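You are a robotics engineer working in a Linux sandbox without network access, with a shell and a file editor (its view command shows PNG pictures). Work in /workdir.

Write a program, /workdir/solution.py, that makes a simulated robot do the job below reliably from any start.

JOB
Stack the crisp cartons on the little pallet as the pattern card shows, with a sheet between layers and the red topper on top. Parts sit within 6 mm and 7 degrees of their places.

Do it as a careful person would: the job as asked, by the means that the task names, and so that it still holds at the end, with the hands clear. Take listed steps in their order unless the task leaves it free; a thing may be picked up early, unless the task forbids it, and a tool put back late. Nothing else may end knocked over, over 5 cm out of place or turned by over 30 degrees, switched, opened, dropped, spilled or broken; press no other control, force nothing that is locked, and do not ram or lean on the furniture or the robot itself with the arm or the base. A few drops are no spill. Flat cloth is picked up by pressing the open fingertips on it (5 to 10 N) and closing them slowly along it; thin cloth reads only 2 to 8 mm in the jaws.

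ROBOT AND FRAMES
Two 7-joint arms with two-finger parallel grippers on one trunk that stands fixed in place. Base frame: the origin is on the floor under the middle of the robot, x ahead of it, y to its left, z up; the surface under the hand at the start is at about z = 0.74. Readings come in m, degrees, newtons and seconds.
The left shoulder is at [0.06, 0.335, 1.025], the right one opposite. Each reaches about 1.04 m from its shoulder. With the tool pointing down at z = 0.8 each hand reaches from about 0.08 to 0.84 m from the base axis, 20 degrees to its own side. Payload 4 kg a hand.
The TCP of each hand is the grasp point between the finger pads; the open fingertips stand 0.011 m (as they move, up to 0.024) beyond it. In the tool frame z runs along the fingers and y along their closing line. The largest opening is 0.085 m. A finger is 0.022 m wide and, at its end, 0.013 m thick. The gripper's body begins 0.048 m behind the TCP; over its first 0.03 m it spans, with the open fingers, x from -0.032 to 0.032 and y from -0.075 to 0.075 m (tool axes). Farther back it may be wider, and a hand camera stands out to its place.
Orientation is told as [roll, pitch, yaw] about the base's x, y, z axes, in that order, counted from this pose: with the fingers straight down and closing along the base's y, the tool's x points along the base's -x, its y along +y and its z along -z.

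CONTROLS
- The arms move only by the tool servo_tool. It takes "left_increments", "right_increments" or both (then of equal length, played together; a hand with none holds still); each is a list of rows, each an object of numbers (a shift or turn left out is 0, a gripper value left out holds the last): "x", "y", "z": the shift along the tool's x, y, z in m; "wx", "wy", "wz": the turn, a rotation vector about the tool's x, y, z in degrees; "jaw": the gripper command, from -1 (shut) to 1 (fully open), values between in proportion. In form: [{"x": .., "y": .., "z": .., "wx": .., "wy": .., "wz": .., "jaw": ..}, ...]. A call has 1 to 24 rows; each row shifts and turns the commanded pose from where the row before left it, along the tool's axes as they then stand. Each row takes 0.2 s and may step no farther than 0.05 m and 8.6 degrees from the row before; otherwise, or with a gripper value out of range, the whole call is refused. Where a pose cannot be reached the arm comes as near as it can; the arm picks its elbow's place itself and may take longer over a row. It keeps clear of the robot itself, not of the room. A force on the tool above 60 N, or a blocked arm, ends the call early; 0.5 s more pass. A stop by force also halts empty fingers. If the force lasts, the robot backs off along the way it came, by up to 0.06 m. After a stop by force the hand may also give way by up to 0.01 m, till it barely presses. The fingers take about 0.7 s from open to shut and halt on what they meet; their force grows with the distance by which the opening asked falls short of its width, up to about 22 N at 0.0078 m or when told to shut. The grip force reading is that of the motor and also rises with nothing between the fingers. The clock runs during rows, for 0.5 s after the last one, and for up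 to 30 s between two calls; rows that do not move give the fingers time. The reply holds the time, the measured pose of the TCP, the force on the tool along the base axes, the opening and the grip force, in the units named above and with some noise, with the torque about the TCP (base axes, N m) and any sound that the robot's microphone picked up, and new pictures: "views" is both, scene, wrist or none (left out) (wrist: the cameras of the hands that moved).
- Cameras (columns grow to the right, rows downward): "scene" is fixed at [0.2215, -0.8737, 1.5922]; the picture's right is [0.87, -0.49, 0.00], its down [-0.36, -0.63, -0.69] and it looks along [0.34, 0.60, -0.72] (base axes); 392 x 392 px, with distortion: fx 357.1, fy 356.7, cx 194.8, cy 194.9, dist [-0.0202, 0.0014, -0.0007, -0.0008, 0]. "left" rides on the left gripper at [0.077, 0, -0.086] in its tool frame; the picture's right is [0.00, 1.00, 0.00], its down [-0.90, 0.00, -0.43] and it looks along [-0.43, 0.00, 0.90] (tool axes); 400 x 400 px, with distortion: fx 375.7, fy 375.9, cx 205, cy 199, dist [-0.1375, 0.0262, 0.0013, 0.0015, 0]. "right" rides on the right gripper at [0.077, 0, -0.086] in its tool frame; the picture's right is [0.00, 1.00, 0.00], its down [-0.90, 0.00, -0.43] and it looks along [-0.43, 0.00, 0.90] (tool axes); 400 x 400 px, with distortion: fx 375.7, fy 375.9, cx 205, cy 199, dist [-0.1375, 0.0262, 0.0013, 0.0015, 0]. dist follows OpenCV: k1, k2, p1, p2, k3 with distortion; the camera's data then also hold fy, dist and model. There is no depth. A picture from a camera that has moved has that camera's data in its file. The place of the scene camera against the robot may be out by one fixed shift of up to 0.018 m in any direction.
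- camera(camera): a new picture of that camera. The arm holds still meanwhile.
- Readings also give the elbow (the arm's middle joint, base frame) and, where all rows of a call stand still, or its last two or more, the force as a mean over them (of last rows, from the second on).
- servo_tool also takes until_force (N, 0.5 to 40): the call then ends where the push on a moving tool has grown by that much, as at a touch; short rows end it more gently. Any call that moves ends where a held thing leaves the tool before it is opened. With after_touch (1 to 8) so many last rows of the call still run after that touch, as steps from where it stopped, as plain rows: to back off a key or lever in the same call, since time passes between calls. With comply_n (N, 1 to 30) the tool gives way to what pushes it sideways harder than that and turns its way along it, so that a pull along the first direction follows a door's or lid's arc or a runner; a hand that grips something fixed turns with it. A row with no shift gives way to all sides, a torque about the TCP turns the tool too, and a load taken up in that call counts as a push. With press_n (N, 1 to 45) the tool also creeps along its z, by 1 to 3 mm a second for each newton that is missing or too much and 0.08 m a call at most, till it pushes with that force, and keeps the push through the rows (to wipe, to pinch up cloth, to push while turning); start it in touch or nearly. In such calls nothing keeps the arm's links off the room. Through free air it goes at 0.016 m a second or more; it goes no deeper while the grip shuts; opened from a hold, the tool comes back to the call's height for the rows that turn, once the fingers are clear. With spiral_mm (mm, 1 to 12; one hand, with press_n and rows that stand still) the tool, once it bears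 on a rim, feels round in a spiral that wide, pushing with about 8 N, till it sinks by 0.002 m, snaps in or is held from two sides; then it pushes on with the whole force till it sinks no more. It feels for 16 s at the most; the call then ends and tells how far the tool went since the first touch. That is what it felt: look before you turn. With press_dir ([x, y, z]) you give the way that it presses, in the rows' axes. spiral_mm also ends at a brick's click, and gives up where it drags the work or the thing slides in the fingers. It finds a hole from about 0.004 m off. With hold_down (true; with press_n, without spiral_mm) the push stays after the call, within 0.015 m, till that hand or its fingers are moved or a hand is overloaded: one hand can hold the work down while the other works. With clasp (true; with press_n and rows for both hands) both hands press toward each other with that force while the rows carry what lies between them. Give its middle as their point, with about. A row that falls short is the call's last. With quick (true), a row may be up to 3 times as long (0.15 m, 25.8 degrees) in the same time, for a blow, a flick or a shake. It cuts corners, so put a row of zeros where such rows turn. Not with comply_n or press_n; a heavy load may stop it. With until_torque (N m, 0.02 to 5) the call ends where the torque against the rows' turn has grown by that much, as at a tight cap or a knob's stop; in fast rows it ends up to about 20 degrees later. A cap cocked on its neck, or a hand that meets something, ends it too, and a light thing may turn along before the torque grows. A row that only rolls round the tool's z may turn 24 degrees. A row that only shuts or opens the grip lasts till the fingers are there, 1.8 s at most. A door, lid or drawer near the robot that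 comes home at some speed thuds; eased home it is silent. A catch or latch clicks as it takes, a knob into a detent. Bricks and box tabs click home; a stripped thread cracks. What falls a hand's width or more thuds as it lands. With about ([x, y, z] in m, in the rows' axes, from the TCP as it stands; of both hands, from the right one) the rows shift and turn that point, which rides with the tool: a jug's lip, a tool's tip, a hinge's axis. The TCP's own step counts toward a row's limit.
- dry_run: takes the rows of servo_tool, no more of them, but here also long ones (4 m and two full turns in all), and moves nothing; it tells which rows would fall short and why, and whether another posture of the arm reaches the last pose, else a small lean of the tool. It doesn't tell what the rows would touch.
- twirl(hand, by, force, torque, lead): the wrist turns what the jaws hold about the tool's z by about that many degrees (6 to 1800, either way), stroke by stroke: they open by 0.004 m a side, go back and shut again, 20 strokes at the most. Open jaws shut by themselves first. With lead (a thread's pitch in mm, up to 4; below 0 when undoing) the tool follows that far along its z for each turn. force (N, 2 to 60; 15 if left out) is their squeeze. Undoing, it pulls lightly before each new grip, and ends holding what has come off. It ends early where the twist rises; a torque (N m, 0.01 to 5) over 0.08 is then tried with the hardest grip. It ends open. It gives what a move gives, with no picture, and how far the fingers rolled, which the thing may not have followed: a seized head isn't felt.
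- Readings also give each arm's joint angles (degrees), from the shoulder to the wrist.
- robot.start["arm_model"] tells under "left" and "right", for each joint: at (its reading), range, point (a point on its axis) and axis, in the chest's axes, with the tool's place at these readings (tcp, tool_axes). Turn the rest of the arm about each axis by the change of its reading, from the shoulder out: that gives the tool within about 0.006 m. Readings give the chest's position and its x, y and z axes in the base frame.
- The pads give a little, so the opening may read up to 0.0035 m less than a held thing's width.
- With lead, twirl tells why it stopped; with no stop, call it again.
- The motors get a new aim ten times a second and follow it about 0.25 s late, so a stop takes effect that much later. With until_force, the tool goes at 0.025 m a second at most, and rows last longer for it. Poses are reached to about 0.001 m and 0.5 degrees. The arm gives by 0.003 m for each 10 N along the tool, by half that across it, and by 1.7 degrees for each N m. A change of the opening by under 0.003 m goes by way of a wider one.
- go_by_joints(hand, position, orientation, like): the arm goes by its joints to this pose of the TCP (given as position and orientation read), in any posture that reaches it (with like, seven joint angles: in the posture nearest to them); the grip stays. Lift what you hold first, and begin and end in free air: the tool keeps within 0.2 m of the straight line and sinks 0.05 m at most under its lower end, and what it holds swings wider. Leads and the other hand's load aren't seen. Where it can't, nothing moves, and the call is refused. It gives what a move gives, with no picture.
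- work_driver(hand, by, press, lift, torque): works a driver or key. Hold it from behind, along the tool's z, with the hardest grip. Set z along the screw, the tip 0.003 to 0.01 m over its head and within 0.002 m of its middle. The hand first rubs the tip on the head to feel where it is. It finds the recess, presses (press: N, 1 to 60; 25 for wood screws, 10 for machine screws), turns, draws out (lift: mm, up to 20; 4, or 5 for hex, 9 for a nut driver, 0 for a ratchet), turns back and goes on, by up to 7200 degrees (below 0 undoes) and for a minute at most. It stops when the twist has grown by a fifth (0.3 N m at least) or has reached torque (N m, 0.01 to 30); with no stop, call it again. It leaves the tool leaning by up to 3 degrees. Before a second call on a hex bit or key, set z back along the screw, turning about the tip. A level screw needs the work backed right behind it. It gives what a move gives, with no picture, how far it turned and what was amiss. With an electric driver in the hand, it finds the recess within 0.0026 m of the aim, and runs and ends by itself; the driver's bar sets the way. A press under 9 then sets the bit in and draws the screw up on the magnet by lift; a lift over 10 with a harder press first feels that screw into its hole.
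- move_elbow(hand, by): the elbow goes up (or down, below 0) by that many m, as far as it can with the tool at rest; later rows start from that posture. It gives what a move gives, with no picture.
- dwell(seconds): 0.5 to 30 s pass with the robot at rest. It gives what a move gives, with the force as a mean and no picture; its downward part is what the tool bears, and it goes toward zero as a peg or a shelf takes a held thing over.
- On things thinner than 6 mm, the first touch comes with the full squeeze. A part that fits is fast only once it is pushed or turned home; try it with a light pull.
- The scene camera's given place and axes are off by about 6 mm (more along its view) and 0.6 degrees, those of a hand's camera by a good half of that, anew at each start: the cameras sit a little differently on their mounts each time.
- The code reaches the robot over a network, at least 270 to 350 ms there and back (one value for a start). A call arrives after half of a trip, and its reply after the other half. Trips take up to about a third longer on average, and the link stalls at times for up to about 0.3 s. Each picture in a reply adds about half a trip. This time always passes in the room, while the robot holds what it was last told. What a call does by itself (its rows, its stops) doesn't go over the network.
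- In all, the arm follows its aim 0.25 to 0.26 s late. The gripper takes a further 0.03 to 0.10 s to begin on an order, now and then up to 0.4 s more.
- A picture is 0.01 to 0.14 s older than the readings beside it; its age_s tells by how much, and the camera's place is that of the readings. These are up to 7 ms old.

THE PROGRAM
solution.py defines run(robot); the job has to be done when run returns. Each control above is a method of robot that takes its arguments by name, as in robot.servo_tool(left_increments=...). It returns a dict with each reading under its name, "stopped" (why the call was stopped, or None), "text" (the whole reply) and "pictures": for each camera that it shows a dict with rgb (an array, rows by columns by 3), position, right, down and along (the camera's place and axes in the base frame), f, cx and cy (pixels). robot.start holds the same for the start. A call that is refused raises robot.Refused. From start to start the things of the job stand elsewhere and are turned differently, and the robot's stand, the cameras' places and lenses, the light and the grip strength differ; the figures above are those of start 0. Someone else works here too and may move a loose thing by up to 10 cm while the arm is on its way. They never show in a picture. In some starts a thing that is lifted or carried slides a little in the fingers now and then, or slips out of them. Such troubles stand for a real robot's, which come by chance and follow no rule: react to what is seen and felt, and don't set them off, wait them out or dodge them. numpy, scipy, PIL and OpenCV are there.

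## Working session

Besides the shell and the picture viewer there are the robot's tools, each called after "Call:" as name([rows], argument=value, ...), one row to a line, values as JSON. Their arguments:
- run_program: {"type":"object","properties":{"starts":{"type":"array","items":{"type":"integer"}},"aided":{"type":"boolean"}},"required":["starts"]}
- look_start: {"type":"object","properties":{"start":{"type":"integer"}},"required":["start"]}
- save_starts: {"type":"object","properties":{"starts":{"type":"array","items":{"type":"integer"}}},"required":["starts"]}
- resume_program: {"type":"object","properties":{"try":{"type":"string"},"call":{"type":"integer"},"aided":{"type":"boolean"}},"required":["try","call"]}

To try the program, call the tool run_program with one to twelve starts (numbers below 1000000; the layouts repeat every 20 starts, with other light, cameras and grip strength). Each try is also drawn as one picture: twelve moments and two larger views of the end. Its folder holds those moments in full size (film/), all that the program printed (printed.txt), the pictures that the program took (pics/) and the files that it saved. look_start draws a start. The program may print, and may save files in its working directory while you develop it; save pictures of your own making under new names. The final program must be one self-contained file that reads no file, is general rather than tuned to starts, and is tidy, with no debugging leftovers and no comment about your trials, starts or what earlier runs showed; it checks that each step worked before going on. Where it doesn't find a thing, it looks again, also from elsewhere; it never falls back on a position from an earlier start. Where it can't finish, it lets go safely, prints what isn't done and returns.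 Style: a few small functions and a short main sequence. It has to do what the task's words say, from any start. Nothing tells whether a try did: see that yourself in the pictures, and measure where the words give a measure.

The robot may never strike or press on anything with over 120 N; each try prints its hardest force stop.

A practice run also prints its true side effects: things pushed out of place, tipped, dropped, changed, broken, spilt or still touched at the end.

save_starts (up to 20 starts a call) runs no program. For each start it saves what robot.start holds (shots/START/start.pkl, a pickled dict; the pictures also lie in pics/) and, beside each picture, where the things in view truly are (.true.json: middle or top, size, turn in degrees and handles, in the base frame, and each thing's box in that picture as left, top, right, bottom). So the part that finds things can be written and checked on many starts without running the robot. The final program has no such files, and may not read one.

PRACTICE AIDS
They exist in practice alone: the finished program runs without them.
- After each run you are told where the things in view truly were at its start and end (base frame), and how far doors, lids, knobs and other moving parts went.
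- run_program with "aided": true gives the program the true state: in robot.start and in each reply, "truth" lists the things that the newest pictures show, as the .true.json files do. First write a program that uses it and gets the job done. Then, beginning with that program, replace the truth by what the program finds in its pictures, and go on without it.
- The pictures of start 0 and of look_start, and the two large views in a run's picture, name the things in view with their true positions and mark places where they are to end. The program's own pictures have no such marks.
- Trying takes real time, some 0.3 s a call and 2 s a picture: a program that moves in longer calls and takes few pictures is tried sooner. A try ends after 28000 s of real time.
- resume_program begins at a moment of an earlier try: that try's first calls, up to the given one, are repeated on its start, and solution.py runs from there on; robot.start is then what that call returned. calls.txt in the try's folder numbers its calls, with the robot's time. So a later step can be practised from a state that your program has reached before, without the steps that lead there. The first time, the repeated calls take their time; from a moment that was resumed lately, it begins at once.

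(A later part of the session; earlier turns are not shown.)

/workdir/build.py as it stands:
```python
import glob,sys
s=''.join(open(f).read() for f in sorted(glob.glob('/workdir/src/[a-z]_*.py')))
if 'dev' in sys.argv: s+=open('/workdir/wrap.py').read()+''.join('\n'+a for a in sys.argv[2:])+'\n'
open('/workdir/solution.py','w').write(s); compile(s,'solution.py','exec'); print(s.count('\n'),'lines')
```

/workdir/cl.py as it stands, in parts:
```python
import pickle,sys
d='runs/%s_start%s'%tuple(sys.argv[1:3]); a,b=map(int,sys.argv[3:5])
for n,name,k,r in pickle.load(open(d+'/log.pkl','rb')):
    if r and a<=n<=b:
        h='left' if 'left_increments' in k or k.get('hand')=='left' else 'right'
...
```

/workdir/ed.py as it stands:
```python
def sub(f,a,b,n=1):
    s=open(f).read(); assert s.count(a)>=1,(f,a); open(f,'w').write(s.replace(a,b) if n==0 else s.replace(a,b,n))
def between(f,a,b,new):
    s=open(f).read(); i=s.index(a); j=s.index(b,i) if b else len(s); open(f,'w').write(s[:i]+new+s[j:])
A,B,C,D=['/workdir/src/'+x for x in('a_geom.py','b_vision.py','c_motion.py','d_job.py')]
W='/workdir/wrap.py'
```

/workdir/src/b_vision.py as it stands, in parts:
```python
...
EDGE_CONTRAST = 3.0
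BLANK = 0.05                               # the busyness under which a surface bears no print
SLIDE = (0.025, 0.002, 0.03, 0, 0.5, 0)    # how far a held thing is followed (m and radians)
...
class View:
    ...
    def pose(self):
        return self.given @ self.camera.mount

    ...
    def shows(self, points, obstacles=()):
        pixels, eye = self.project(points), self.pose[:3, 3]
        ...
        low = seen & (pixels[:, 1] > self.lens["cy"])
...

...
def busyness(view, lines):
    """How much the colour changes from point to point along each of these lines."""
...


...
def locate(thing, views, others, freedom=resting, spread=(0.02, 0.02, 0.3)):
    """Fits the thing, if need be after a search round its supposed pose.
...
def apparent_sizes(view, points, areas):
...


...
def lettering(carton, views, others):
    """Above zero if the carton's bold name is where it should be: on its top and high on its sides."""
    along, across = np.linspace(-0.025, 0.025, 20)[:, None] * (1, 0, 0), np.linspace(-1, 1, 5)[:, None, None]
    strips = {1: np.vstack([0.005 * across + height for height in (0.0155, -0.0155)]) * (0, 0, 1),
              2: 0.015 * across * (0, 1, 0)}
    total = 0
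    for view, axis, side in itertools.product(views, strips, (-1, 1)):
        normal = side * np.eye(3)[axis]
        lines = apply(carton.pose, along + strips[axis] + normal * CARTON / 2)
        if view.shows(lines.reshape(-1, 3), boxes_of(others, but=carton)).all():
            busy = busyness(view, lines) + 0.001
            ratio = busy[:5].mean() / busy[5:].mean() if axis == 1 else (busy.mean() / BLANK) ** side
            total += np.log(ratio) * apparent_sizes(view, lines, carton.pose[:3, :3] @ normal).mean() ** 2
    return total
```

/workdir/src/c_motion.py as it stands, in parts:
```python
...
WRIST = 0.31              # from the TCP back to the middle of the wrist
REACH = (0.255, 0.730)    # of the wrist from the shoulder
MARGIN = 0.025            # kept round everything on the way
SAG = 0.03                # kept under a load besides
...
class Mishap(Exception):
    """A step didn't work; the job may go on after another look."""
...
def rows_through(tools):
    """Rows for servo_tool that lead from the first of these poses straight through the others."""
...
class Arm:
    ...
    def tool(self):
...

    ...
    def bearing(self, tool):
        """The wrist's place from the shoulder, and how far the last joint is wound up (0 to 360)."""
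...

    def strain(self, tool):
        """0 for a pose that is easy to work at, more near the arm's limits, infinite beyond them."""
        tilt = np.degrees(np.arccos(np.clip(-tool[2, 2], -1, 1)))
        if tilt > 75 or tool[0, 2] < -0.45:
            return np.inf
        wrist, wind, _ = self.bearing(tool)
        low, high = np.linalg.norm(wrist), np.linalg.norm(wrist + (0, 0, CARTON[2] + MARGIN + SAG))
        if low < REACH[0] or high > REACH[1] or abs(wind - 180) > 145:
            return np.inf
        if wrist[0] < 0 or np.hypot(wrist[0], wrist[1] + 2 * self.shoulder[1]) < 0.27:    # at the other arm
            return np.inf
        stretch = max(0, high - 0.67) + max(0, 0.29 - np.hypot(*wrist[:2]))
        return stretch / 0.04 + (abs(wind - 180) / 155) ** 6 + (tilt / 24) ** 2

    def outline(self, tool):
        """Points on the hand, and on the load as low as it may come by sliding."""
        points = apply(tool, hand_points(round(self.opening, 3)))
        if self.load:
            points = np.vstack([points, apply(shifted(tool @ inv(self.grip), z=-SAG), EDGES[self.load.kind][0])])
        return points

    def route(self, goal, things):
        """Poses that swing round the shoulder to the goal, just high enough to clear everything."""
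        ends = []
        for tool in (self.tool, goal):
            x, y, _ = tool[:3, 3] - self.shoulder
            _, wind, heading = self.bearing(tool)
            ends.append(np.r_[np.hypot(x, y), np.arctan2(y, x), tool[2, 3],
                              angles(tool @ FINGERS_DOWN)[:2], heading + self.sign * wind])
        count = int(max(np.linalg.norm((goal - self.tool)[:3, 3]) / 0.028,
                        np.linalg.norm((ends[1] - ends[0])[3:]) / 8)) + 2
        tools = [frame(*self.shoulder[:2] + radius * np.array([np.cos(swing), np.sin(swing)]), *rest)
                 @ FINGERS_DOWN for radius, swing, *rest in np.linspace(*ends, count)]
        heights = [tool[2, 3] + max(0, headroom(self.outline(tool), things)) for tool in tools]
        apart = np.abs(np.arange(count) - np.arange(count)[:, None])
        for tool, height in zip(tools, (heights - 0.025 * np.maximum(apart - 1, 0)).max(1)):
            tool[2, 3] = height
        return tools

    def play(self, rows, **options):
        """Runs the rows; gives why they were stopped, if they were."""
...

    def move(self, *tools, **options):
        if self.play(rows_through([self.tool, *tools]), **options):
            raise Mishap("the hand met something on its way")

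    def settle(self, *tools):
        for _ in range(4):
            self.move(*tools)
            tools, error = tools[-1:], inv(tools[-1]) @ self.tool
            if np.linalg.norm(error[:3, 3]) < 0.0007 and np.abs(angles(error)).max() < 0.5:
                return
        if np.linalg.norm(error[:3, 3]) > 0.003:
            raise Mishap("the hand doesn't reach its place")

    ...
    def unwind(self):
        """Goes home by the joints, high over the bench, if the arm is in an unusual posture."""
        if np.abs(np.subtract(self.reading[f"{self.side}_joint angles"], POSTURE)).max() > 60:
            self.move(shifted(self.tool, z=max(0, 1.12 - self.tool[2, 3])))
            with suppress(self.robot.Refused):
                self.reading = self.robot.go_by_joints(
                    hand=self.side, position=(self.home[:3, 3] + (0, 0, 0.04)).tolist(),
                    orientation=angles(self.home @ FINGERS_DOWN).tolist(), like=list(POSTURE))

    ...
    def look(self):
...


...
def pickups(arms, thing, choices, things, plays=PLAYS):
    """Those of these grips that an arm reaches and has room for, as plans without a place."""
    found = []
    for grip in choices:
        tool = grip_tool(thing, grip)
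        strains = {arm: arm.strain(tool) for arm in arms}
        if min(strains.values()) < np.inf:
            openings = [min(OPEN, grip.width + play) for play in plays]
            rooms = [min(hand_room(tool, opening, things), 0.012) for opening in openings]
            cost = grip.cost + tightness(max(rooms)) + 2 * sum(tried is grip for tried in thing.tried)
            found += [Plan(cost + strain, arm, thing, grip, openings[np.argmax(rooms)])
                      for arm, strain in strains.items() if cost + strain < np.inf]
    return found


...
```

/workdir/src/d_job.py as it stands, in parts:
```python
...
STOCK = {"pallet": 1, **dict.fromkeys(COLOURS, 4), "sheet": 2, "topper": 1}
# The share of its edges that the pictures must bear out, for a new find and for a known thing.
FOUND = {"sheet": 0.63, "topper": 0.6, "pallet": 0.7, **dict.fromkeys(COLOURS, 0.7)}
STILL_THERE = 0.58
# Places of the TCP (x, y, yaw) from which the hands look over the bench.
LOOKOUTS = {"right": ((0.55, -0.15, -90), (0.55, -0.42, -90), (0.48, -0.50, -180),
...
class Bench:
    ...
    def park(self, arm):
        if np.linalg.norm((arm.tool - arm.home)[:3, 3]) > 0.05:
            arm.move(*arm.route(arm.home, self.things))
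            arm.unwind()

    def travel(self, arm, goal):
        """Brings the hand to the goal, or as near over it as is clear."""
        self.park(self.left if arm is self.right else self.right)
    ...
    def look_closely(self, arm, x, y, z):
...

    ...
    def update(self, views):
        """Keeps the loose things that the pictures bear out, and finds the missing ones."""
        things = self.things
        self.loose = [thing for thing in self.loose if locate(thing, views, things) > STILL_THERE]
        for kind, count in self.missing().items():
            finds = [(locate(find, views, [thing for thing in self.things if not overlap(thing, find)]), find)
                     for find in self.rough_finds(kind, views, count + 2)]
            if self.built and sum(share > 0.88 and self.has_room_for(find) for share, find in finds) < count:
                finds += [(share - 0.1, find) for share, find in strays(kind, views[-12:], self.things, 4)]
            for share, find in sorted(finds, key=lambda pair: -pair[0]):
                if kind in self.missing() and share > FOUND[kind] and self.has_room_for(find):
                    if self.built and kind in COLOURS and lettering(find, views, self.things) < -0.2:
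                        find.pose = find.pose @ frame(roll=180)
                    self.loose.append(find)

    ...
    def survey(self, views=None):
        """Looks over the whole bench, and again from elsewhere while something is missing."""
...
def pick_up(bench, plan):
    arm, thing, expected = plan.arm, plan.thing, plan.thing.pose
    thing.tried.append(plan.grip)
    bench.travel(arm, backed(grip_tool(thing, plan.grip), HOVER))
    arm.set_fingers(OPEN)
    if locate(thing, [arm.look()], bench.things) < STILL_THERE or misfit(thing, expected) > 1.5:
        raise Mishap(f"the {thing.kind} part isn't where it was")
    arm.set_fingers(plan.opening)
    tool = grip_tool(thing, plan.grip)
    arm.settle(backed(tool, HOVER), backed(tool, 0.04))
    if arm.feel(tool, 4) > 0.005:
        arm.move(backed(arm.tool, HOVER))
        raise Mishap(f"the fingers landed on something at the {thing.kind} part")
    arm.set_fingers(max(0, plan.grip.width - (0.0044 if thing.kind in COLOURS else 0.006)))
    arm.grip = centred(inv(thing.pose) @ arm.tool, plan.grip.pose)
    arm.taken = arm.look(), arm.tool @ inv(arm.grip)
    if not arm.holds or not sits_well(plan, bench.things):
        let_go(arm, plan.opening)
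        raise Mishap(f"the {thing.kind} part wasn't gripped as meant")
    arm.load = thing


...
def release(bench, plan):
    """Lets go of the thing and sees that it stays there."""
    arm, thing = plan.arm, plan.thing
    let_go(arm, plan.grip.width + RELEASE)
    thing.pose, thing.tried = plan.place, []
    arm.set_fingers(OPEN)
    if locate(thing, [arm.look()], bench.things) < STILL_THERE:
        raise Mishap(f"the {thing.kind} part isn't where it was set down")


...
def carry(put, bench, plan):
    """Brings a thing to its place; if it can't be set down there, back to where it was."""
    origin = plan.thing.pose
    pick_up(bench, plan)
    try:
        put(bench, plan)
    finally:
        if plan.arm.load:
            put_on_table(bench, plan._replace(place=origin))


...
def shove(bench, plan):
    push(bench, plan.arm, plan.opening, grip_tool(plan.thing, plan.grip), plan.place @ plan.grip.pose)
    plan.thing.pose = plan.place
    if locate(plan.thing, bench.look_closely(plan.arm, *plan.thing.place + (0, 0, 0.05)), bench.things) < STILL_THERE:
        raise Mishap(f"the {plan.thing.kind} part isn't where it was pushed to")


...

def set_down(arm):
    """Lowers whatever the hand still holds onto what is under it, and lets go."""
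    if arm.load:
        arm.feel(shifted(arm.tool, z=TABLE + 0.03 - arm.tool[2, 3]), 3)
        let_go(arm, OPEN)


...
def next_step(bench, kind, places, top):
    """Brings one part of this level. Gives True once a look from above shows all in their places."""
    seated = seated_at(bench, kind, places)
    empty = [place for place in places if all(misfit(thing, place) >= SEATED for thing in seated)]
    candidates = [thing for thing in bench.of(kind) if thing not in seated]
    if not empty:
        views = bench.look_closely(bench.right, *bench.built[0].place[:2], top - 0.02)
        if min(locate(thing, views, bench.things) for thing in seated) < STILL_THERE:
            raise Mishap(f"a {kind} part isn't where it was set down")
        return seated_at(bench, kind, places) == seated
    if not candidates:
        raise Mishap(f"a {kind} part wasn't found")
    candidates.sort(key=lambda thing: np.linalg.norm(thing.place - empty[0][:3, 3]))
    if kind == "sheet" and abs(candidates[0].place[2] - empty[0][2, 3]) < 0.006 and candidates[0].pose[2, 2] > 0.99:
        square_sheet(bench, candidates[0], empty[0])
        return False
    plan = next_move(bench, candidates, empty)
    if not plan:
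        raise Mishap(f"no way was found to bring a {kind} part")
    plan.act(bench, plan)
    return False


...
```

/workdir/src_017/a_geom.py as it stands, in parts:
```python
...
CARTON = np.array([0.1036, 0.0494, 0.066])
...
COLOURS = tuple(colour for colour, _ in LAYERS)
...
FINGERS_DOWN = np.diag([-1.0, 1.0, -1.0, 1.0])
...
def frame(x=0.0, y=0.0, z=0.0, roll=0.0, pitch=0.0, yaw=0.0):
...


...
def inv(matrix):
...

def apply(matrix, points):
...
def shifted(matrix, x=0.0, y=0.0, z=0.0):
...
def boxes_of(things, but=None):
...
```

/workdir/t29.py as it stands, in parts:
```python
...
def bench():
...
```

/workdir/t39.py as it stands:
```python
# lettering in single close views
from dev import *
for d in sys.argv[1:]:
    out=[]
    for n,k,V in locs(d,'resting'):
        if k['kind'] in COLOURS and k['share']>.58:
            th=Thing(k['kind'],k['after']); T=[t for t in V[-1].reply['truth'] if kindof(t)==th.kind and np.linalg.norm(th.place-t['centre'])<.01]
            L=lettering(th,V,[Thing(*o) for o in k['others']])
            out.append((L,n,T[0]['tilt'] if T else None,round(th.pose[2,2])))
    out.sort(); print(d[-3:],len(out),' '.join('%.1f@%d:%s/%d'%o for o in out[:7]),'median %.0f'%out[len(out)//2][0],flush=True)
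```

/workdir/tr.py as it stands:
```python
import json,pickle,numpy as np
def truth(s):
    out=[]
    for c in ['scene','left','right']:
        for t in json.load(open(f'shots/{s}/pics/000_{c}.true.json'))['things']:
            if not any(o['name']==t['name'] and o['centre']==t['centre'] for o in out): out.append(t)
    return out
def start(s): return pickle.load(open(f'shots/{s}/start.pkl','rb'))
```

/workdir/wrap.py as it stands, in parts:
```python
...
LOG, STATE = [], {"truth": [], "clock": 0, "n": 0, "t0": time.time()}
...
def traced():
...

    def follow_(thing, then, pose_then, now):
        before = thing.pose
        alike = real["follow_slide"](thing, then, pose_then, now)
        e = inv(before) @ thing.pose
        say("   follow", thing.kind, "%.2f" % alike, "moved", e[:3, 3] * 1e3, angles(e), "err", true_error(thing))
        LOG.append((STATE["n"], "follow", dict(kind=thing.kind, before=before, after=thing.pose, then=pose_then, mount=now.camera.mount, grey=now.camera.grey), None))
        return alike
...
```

View /workdir/v/m.png

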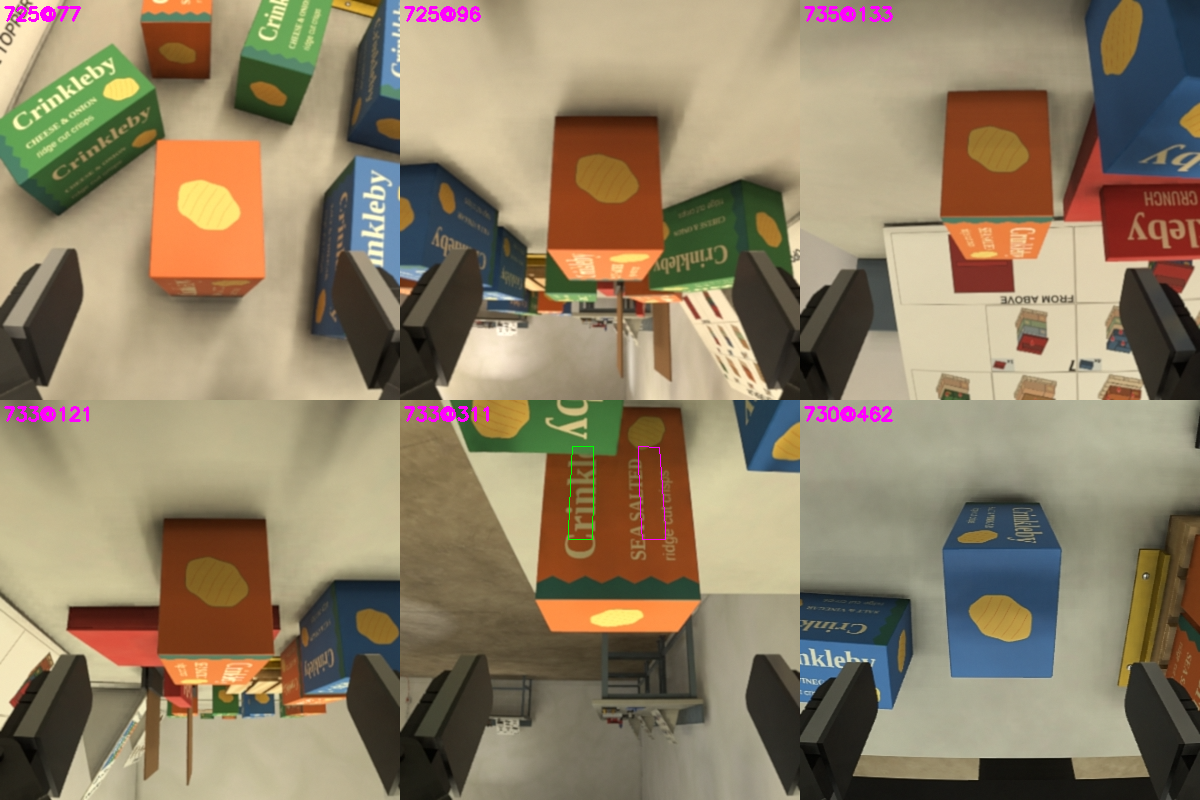

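```bash
cd /workdir && export OMP_NUM_THREADS=1 && python3 - <<'E'
from ed import *
sub(B,'''        if view.shows(lines.reshape(-1, 3), boxes_of(others, but=carton)).all():
            busy = busyness(view, lines) + 0.001
            ratio = busy[:5].mean() / busy[5:].mean() if axis == 1 else (busy.mean() / BLANK) ** side
            total += np.log(ratio) * apparent_sizes(view, lines, carton.pose[:3, :3] @ normal).mean() ** 2
    return total
''','''        ray = apply(inv(carton.pose), view.pose[:3, 3]) - normal * CARTON / 2
        facing = ray @ normal / np.linalg.norm(ray) - 0.3
        if facing > 0 and view.shows(lines.reshape(-1, 3), boxes_of(others, but=carton)).all():
            busy = busyness(view, lines) + 0.001
            ratio = busy[:5].mean() / busy[5:].mean() if axis == 1 else (busy.mean() / BLANK) ** side
            total += np.log(ratio) * (facing / (ray @ ray)) ** 2
    return total


def still_there(thing, views, others):
    """Whether the pictures bear out a known thing; its pose is brought up to date."""
    found = locate(thing, views, others) > STILL_THERE
    if found:
        face_up(thing, views, others)
    return found


def face_up(thing, views, others):
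    """A carton's outline doesn't tell its top from its bottom; its print does."""
    if thing.kind in COLOURS and lettering(thing, views, others) < -1:
        thing.pose = thing.pose @ frame(roll=180)
''')
sub(D,'STILL_THERE = 0.58\n','')
sub(D,"# The share of its edges that the pictures must bear out, for a new find and for a known thing.","# The share of its edges that the pictures must bear out for a new find.")
sub(B,'BLANK = 0.05 ','STILL_THERE = 0.58                         # the share of a known thing\'s edges that must be borne out\nBLANK = 0.05 ')
sub(D,'if locate(thing, views, things) > STILL_THERE]','if still_there(thing, views, things)]')
sub(D,'''                    if self.built and kind in COLOURS and lettering(find, views, self.things) < -0.2:
                        find.pose = find.pose @ frame(roll=180)
''','''                    face_up(find, views, self.things)
''')
sub(D,'if locate(thing, [arm.look()], bench.things) < STILL_THERE or misfit','if not still_there(thing, [arm.look()], bench.things) or misfit')
sub(D,'if locate(thing, [arm.look()], bench.things) < STILL_THERE:','if not still_there(thing, [arm.look()], bench.things):')
sub(D,'if locate(plan.thing, bench.look_closely(plan.arm, *plan.thing.place + (0, 0, 0.05)), bench.things) < STILL_THERE:','if not still_there(plan.thing, bench.look_closely(plan.arm, *plan.thing.place + (0, 0, 0.05)), bench.things):')
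sub(D,'if min(locate(thing, views, bench.things) for thing in seated) < STILL_THERE:','if not all(still_there(thing, views, bench.things) for thing in seated):')
# tried stays after a put-back
sub(D,'''    thing.pose, thing.tried = plan.place, []
''','''    thing.pose = plan.place
''')
sub(D,'''        put(bench, plan)
    finally:''','''        put(bench, plan)
        plan.thing.tried = []
    finally:''')
sub(C,'2 * sum(tried is grip','3 * sum(tried is grip')
# joints
between(C,'    def strain(self, tool):','    def outline(','''    def wrist_joints(self, tool):
        """How far the wrist is bent and rolled at this pose, with the elbow up."""
        wrist = apply(tool, (0, 0, -WRIST)) - self.shoulder
        span = np.linalg.norm(wrist)
        ahead = wrist / span
        down = (ahead * ahead[2] - (0, 0, 1)) / np.hypot(*ahead[:2])
        angle = np.arccos((FOREARM ** 2 + span ** 2 - UPPER_ARM ** 2) / (2 * FOREARM * span))
        x, y, z = (np.cos(angle) * ahead + np.sin(angle) * down) @ tool[:3, :3]
        return np.degrees([np.arctan2(np.hypot(x, y), z), abs(np.arctan2(y, x))])

    def strain(self, tool):
        """0 for a pose that is easy to work at, more near the arm's limits, infinite beyond them."""
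        tilt = np.degrees(np.arccos(np.clip(-tool[2, 2], -1, 1)))
        if tilt > 75 or tool[0, 2] < -0.45:
            return np.inf
        wrist, wind, _ = self.bearing(tool)
        low, high = np.linalg.norm(wrist), np.linalg.norm(wrist + (0, 0, CARTON[2] + MARGIN + SAG))
        at_other_arm = wrist[0] < 0 or np.hypot(wrist[0], wrist[1] + 2 * self.shoulder[1]) < 0.27
        if low < REACH[0] or max(low, high) > REACH[1] or abs(wind - 180) > 145 or at_other_arm:
            return np.inf
        bend, roll = self.wrist_joints(tool)
        if bend > 106 or roll > 150:
            return np.inf
        stretch = max(0, high - 0.67) + max(0, 0.29 - np.hypot(*wrist[:2]))
        return stretch / 0.04 + (roll / 155) ** 6 + (tilt / 24) ** 2

''')
sub(C,'REACH = (0.255','UPPER_ARM, FOREARM = 0.4208, 0.3143\nREACH = (0.255')
sub(C,'''        tools = [frame(*self.shoulder[:2] + radius * np.array([np.cos(swing), np.sin(swing)]), *rest)
                 @ FINGERS_DOWN for radius, swing, *rest in np.linspace(*ends, count)]
''','''        line, done = np.linspace(*ends, count), np.linspace(0, 1, count)[:, None]
        haste = max(1, abs(ends[1][5] - ends[0][5]) / 90)    # a long turn is made with the fingers down
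        line[:, 3:5] = sum(end[3:5] * np.maximum(1 - haste * way, 0) for end, way in zip(ends, (done, 1 - done)))
        tools = [frame(*self.shoulder[:2] + radius * np.array([np.cos(swing), np.sin(swing)]), *rest)
                 @ FINGERS_DOWN for radius, swing, *rest in line]
''')
between(C,'    def move(self','    def settle(','''    def move(self, *tools):
        for first in range(0, len(tools), 22):
            leg = tools[first:first + 22]
            if self.play(rows_through([self.tool, *leg])):
                raise Mishap("the hand met something on its way")
            if np.linalg.norm((leg[-1] - self.tool)[:3, 3]) > 0.03:
                raise Mishap("the hand doesn't reach its way")

''')
E
grep -n "\.move(" src/*.py | grep "=" | grep -v "z=\|y=" ; (python3 t39.py runs/018* > /tmp/a.txt & python3 t3.py > /tmp/b.txt; wait); cut -c1-120 /tmp/a.txt; cat /tmp/b.txt; python3 cl.py 018 733 85 86;  python3 cl.py 018 733 121 124; python3 cl.py 018 735 115 116; python3 cl.py 018 735 163 171; python3 cl.py 018 726 287 289
```

```text
725 40 0.0@77:90/0 0.0@96:0/1 195.3@213:0/1 198.4@573:0/1 207.7@435:0/1 211.0@213:0/1 214.6@573:0/1 median 765
726 30 17.5@270:90/0 28.7@287:0/1 201.6@145:0/1 219.8@145:0/1 255.4@145:0/1 262.2@145:0/1 270.4@411:90/0 median 414
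727 41 0.0@97:90/0 0.0@99:90/0 0.0@119:0/1 185.2@239:0/1 197.5@547:0/1 205.1@239:0/1 209.6@239:0/1 median 803
728 40 0.0@557:0/1 0.0@617:0/1 0.0@674:0/1 0.0@732:0/1 1.9@703:0/1 1.9@528:0/1 2.0@586:0/1 median 772
730 44 -39.0@534:None/1 -32.5@583:180/1 -28.9@711:180/1 -27.9@635:180/1 0.0@441:93/0 0.0@462:90/0 0.0@464:90/0 median 25
733 17 0.0@104:90/0 0.0@121:0/1 0.0@188:90/0 0.0@204:0/1 0.0@311:90/0 29.3@98:90/0 50.3@79:90/0 median 73
735 43 0.0@106:114/0 0.0@133:0/1 157.1@619:0/1 161.0@327:0/1 166.5@327:0/1 174.7@474:0/1 176.0@619:0/1 median 733
736 43 150.0@289:0/1 157.2@289:0/1 157.3@648:0/1 161.5@506:0/1 179.9@506:0/1 182.1@648:0/1 189.7@289:0/1 median 709
0 oR1.3 oL1.5 oR1.7 oR4.2s sR7.4(-89>180) gR0.0 gR0.1 gL0.1 gR1.5s sR8.4(-89>180) bR0.4 bR0.4 bR0.4 bR1.6s tR0.0 16s
1 oL0.0 oL0.1 oR0.8s oR1.6s sR7.4(-89>180) gR1.1 gR1.2 gL1.2 gL1.5s sR7.3(-89>180) bL2.2l bR0.1 bR0.1 bR1.5s tR0.0 12s
2 oL0.7 oR0.8 oR0.8 oL2.6s sR7.6(-89>180) gR0.1 gL0.1 gL0.1 gL2.9s sR9.6l(90>-157) bR0.0 bR0.1 bL0.1 bR1.5s tR0.0 14s
3 oR0.2 oR0.7 oL1.1s oR1.5s sR7.4(-89>180) gR0.1 gR0.2 gL0.2 gR2.5s sR7.4(-89>180) bR0.5 bR0.1 bR0.1 bR1.5s tR0.0 13s
4 oL0.0 oR0.1 oL0.1 oR1.5s sR7.4(-89>180) gR0.2 gR0.1 gL0.1 sR7.3(-89>180) bR2.2l bR0.1 bR0.1 bR1.5s tR0.0 14s
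5 oL0.0 oR0.1 oR0.1 oR1.5s sR7.4(-89>180) gR0.0 gR0.1 gL0.1 sR7.3(-89>180) bR2.2l bR0.1 bR0.1 bR1.5s tR0.0 12s
6 oR0.3 oR0.6 oR1.1 oR3.8s sR7.4(-89>180) gR0.1 gR0.1 gL0.1 gR1.5s sR7.4(-89>180) bR0.5 bR0.6 bR0.1 bR1.5s tR0.0 14s
7 oR0.3 oL0.4 oR0.4 oR1.6s sR7.4(-89>180) gR0.1 gR0.1 gL0.1 sR7.4(-89>180) bR0.3 bR0.1 bR0.1 bR1.5s tR0.0 13s
8 oL0.0 oR0.1 oL0.6 oL2.5s sR7.4(-89>180) gR2.1 gR2.2 gL1.2 gL1.5s sR7.3(-89>180) bR6.0 bR6.1 bR6.1 bR7.4l-set_aside bR1.5s tR0.0 14s
9 oL0.1 oR0.2 oL0.5 oL2.9s sR7.4(-89>180) gR0.0 gL0.1 gR0.8 gL2.2s sR7.7(-89>180) bR0.7 bL0.8 bR0.8 bR2.2s tR0.0 13s
10 oL0.1 oR0.1 oL0.1 oR1.5s sR7.4(-89>180) gR0.0 gR0.1 gL0.1 gL1.5s sR7.3(-89>180) bR0.6 bR0.7 bR0.7 bR1.5s tR0.0 16s
11 oR0.7 oL0.7 oL0.9 oR1.5s sR7.4(-89>180) gR0.0 gR0.1 gL0.1 gR2.2s sR8.4(-89>180) bR0.6 bL0.7 bR0.1 bR1.6s tR0.0 14s
12 oL0.0 oR0.1 oL0.1 oR1.5s sR7.4(-89>180) gR0.7 gR0.7 gL0.7 gR1.5s sR7.3(-89>180) bR3.8sl bR0.1 bR0.1 bR1.5s tR0.0 13s
13 oL0.1 oR0.1 oL0.8 oR3.0s sR7.3(-89>180) gR0.1 gR0.8 gL0.1 gL2.2s sR8.8(-89>180) bR0.0 bL0.1 bR0.1 bR1.5s tR0.0 14s
14 oR0.3 oR0.1 oR0.1 oR2.2s sR7.4(-89>180) gR0.1 gR0.2 gL0.2 sR7.4(-89>180) bR0.6 bR0.7 bR0.1 bR1.5s tR0.0 9s
15 oL0.0 oR0.1 oR0.1 oR1.5s sR7.4(-89>180) gR0.8 gL0.5 gL0.9 sR7.3(-89>180) bR6.0 bR6.1 bR6.1 bR5.1sl-set_aside bR1.5s tR0.0 14s
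16 oR0.8 oL0.9 oL0.8 oR3.6s sR7.4(-89>180) gR0.1 gR0.2 gL0.2 gR1.5s sR8.4(-89>180) bR0.6 bL0.7 bR0.1 bR1.5s tR0.0 14s
17 oL0.0 oR0.1 oL1.2 oR2.0s sR7.4(-89>180) gR0.2 gR0.2 gL0.1 gR1.5s sR7.3(-89>180) bR0.0 bR0.1 bR0.1 tR0.0 11s
18 oR1.1 oL1.4 oL0.9 oR1.6s sR7.4(-89>180) gR0.0 gR0.1 gL0.1 gR1.5s sR8.4(-89>180) bR0.6 bL0.7 bR0.1 bR1.5s tR0.0 12s
19 oR0.1 oR0.1 oR0.1 oR1.5s sR7.4(-89>180) gR1.1 gR1.1 gL1.1 gR1.5s sR7.4(-89>180) bR0.3 bR0.3 bR0.1 tR0.0 9s
85 l 2  [611, 82, 846] [0, -25, -90] 65 [0, 0, 2] J [8, 47, -7, 79, -26, 51, -87]   
86 l 24  [623, -24, 1027] [0, -9, -122] 65 [0, -1, -2] J [28, 64, -2, 3, -8, 113, -89]   left hand out of reach, approached as far as the arm can: row 9 (row 9: joint 4 at its end (1 is at the should
121 r 2  [590, -601, 827] [0, -45, 90] 85 [0, 1, 0] J [-42, 79, 6, 22, -39, 111, -48]   
122 r 24  [634, -314, 931] [-1, -28, 152] 85 [2, -1, 0] J [-6, 67, -6, 20, -7, 117, -28]   right hand out of reach, approached as far as the arm can: row 11 (row 11: joint 6 at its end (1 is at the sho
123 r 4  [644, -299, 928] [-3, -26, 157] 85 [0, 0, -1] J [-4, 69, -13, 16, -2, 118, -26]   right hand out of reach, approached as far as the arm can: row 1 (row 1: joint 6 at its end (1 is at the shoul
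124 r 2  [644, -300, 928] [-3, -26, 157] 85 [0, 0, 0] J [-5, 69, -13, 16, -2, 118, -26]   
115 r 2  [302, -298, 848] [-29, 67, -138] 49 [0, -1, 0] J [-78, 60, -26, 135, -41, 46, 158]   
116 r 24  [320, -308, 955] [-26, 58, -156] 49 [0, 0, 0] J [-105, 38, -58, 145, -47, 40, 130]   right hand out of reach, approached as far as the arm can: row 9 (row 9: joint 4 at its end (1 is at the shoul
163 l 2  [424, -132, 896] [0, 0, 90] 85 [-1, 0, 0] J [40, 47, -25, 67, 19, 70, 26]   
164 l 7  [506, -26, 932] [0, 0, 99] 45 [0, 0, 1] J [27, 43, -23, 67, 16, 73, 31]   
165 l 5  [506, 107, 958] [0, 0, 110] 45 [0, -1, 0] J [13, 32, -22, 82, 12, 68, 34]   
166 r 24  [571, -32, 936] [0, 0, -119] 85 [2, -1, 0] J [14, 48, -36, 61, 26, 78, 15]   
167 r 3  [565, -9, 936] [-3, 2, -119] 85 [8, -14, 1] J [14, 50, -39, 60, 26, 78, 15]   right hand out of reach, approached as far as the arm can: row 2 (row 2: the arm would meet the other arm; sho
168 r 2  [565, -9, 936] [-3, 2, -119] 85 [9, -15, 2] J [14, 50, -39, 60, 25, 78, 15]   
169 r 2  [566, -9, 936] [-3, 2, -118] 74 [8, -15, 1] J [14, 50, -39, 60, 25, 78, 15]   
170 r 4  [566, -9, 936] [-3, 2, -118] 74 [8, -15, 2] J [14, 50, -39, 60, 25, 78, 15]   right hand out of reach, approached as far as the arm can: row 1 (row 1: the arm would meet the other arm; sho
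171 r 3  [566, -9, 936] [-3, 2, -118] 74 [9, -15, 2] J [14, 50, -39, 60, 25, 78, 15]   right hand out of reach, approached as far as the arm can: row 1 (row 1: the arm would meet the other arm; sho
287 l 2  [362, 60, 863] [0, -25, -90] 85 [1, 1, 0] J [-18, 41, -64, 124, -140, -25, 22]   
288 l 22  [445, 553, 1068] [0, -2, 161] 85 [0, 0, 0] J [-65, 60, -112, 77, -117, -117, 176]   left hand out of reach, approached as far as the arm can: row 21 (row 21: joint 6, 7 at its end (1 is at the s
289 l 2  [444, 551, 1075] [0, -2, 161] 85 [0, 1, 0] J [-65, 60, -112, 76, -118, -118, 176]   left hand out of reach, approached as far as the arm can: row 1 (row 1: joint 6, 7 at its end (1 is at the sho
```

```bash
cd /workdir && grep -h "pick blue" runs/01[1-7]_start*/full.txt | awk '{gsub(/[\[\]]/," "); if ($9<0 && $8<330 && $9>-420) print}' | sed -E 's/ +/ /g' | cut -c1-150 | awk '$5=="left" || $8<290'
```

```text
 367 933s pick blue right cost 2.1 283.9 -379.6 773. -> 424.1 -132.8 943. grip 0.0 0. -25. 0. 0.074
 324 823s pick blue left cost 2.1 284.2 -357.2 773. -> 425.1 -132.1 943. grip 0.0 0. 25. 0. 0.074
 388 961s pick blue right cost 2.1 280.5 -352. 773. -> 423.9 -132.7 943. grip 0.0 0. -25. 0. 0.074
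 378 930s pick blue left cost 1.3 271.5 -326. 773. -> 343. -105.2 943. grip 0.0 0. 0. 0. 0.074
 337 786s pick blue left cost 2.4 271.8 -334.5 773. -> 424.9 -132.5 943. grip 0.014 0. 0. 0. 0.074
 356 826s pick blue left cost 2.1 273.8 -362.3 773. -> 424.6 -133.2 943. grip 0.0 0. 25. 0. 0.074
 314 769s pick blue right cost 2.1 280.7 -352.2 773. -> 424. -132.5 943. grip 0.0 0. -25. 0. 0.074
 390 946s pick blue left cost 2.2 284.3 -357.5 773. -> 425. -132.4 943. stack grip 0.0 0 -0. 25. 78.5 0. 25. 90. 0.0744
 407 937s pick blue left cost 1.6 269.4 -325.2 773. -> 341.7 -104.5 943. stack grip 0.0 0 0. 0. 81.7 0. 0. 179.9 0.0744
 636 1508s pick blue left cost 7.1 248.3 -273.1 765.5 -> 309.1 40.6 791.8 set_aside grip 0.0 0 -0.5 44.9 131.7 0. -45. -0. 0.085
 372 903s pick blue left cost 2.2 274.7 -360.1 773. -> 425.3 -131.7 943. stack grip 0.0 0 0. 25. 79.9 -0. 25. 90. 0.0744
```

```bash
cd /workdir && export OMP_NUM_THREADS=1 && python3 - <<'E'
from ed import *
sub(C,'2 * self.shoulder[1]) < 0.27','2 * self.shoulder[1]) < 0.2')
sub(C,'''            self.move(shifted(self.tool, z=max(0, 1.12 - self.tool[2, 3])))
            with suppress(self.robot.Refused):
''','''            with suppress(Mishap, self.robot.Refused):
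                self.move(shifted(self.tool, z=max(0, 1.12 - self.tool[2, 3])))
''')
sub(D,'''            arm.move(*arm.route(arm.home, self.things))
            arm.unwind()
''','''            try:
                arm.move(*arm.route(arm.home, self.things))
            finally:
                arm.unwind()
''')
sub(D,'''        set_down(arm)
    bench.survey()''','''        set_down(arm)
        bench.park(arm)
    bench.survey()''')
sub(W,'''    def follow_(thing''','''    def let_go_(arm, opening):
        STATE["drop"] = None
        real["let_go"](arm, opening)
    g["let_go"] = let_go_

    def follow_(thing''')
E
(python3 t3.py 2 8 15 12 4 > /tmp/a.txt; timeout 400 python3 t29.py 513 600 601 603 609 610 614 619 2>&1 | cut -c1-120 | head -16 >> /tmp/a.txt) & timeout 560 python3 t37.py fallen 0 30 > /tmp/fallen.txt; wait; cat /tmp/a.txt; grep -c ok /tmp/fallen.txt; grep FAIL /tmp/fallen.txt
```

```text
2 oL0.7 oR0.8 oR0.8 oL2.6s sR7.6(-89>180) gR0.1 gL0.1 gL0.1 gL2.9s sR9.6l(90>-157) bR0.0 bR0.1 bL0.1 bR1.5s tR0.0 16s
8 oL0.0 oR0.1 oL0.6 oL2.5s sR7.4(-89>180) gR1.0 gR0.1 gL0.1 gL1.5s sR7.3(-89>180) bR1.3 bL1.4 bR0.1 bR1.5s tR0.0 13s
15 oL0.0 oR0.1 oR0.1 oR1.5s sR7.4(-89>180) gR0.8 gL0.5 gL0.9 sR7.3(-89>180) bR1.5 bL1.6 bR0.1 bR1.5s tR0.0 12s
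12 oL0.0 oR0.1 oL0.1 oR1.5s sR7.4(-89>180) gR0.1 gR0.1 gL0.1 gL1.5s sR7.3(-89>180) bL2.2l bR0.1 bR0.1 bR1.5s tR0.0 11s
4 oL0.0 oR0.1 oL0.1 oR1.5s sR7.4(-89>180) gR0.2 gR0.1 gL0.1 sR7.3(-89>180) bR2.2l bR0.1 bR0.1 bR1.5s tR0.0 10s
513 sheet 19s 
     sR14.5sl c6.1 sl20 op0.053 room0.005 [  9.   0. -91.]>[-65.   0. 180.]@[ 0.47 -0.12  0.95]
600 sheet 19s 
     sR19.2sl c8.6 sl40 op0.053 room0.003 [-20.   0. -91.]>[-65.   0. 180.]@[ 0.47 -0.17  0.95]
601 sheet 11s 
     sR19.2sl c6.4 sl-40 op0.053 room0.003 [-38. -17. 143.]>[67. 10. 23.]@[ 0.37 -0.17  0.95]
603 sheet 11s 
     sR17.1sl c2.5 sl20 op0.053 room0.006 [  48.  -38. -147.]>[-67.  10. 157.]@[ 0.42 -0.22  0.95]
609 sheet 10s 
     sR15.9sl c6.1 sl20 op0.053 room0.006 [ 31.   1. -90.]>[-65.   0. 180.]@[ 0.42 -0.12  0.88]
610 sheet 13s 
     sR8.8l c0.0 sl0 op0.020 room0.007 [ 27.  -0. -90.]>[-65.   0. 180.]@[ 0.42 -0.17  0.88]
614 sheet 14s 
     sR9.1l c0.0 sl0 op0.020 room0.007 [ 27.  -0. -90.]>[-65.   0. 180.]@[ 0.42 -0.22  0.88]
619 sheet 13s 
     sR9.7l c0.0 sl0 op0.015 room0.006 [ 28.  -0. -90.]>[-65.   0. 180.]@[ 0.42 -0.27  0.88]
30
```

```bash
cd /workdir && rm -rf runs/00[3-9]*/log.pkl runs/01[01]*/log.pkl && cp -r src src_019 && python3 build.py dev 'CHAOS = "len(count) < 3 and RNG.random() < 0.22"' 'MAX_MISHAPS = 7' 'VIEW_CAP = 30' 'MAX_CLOCK = 3000'
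```

```text
1641 lines
```

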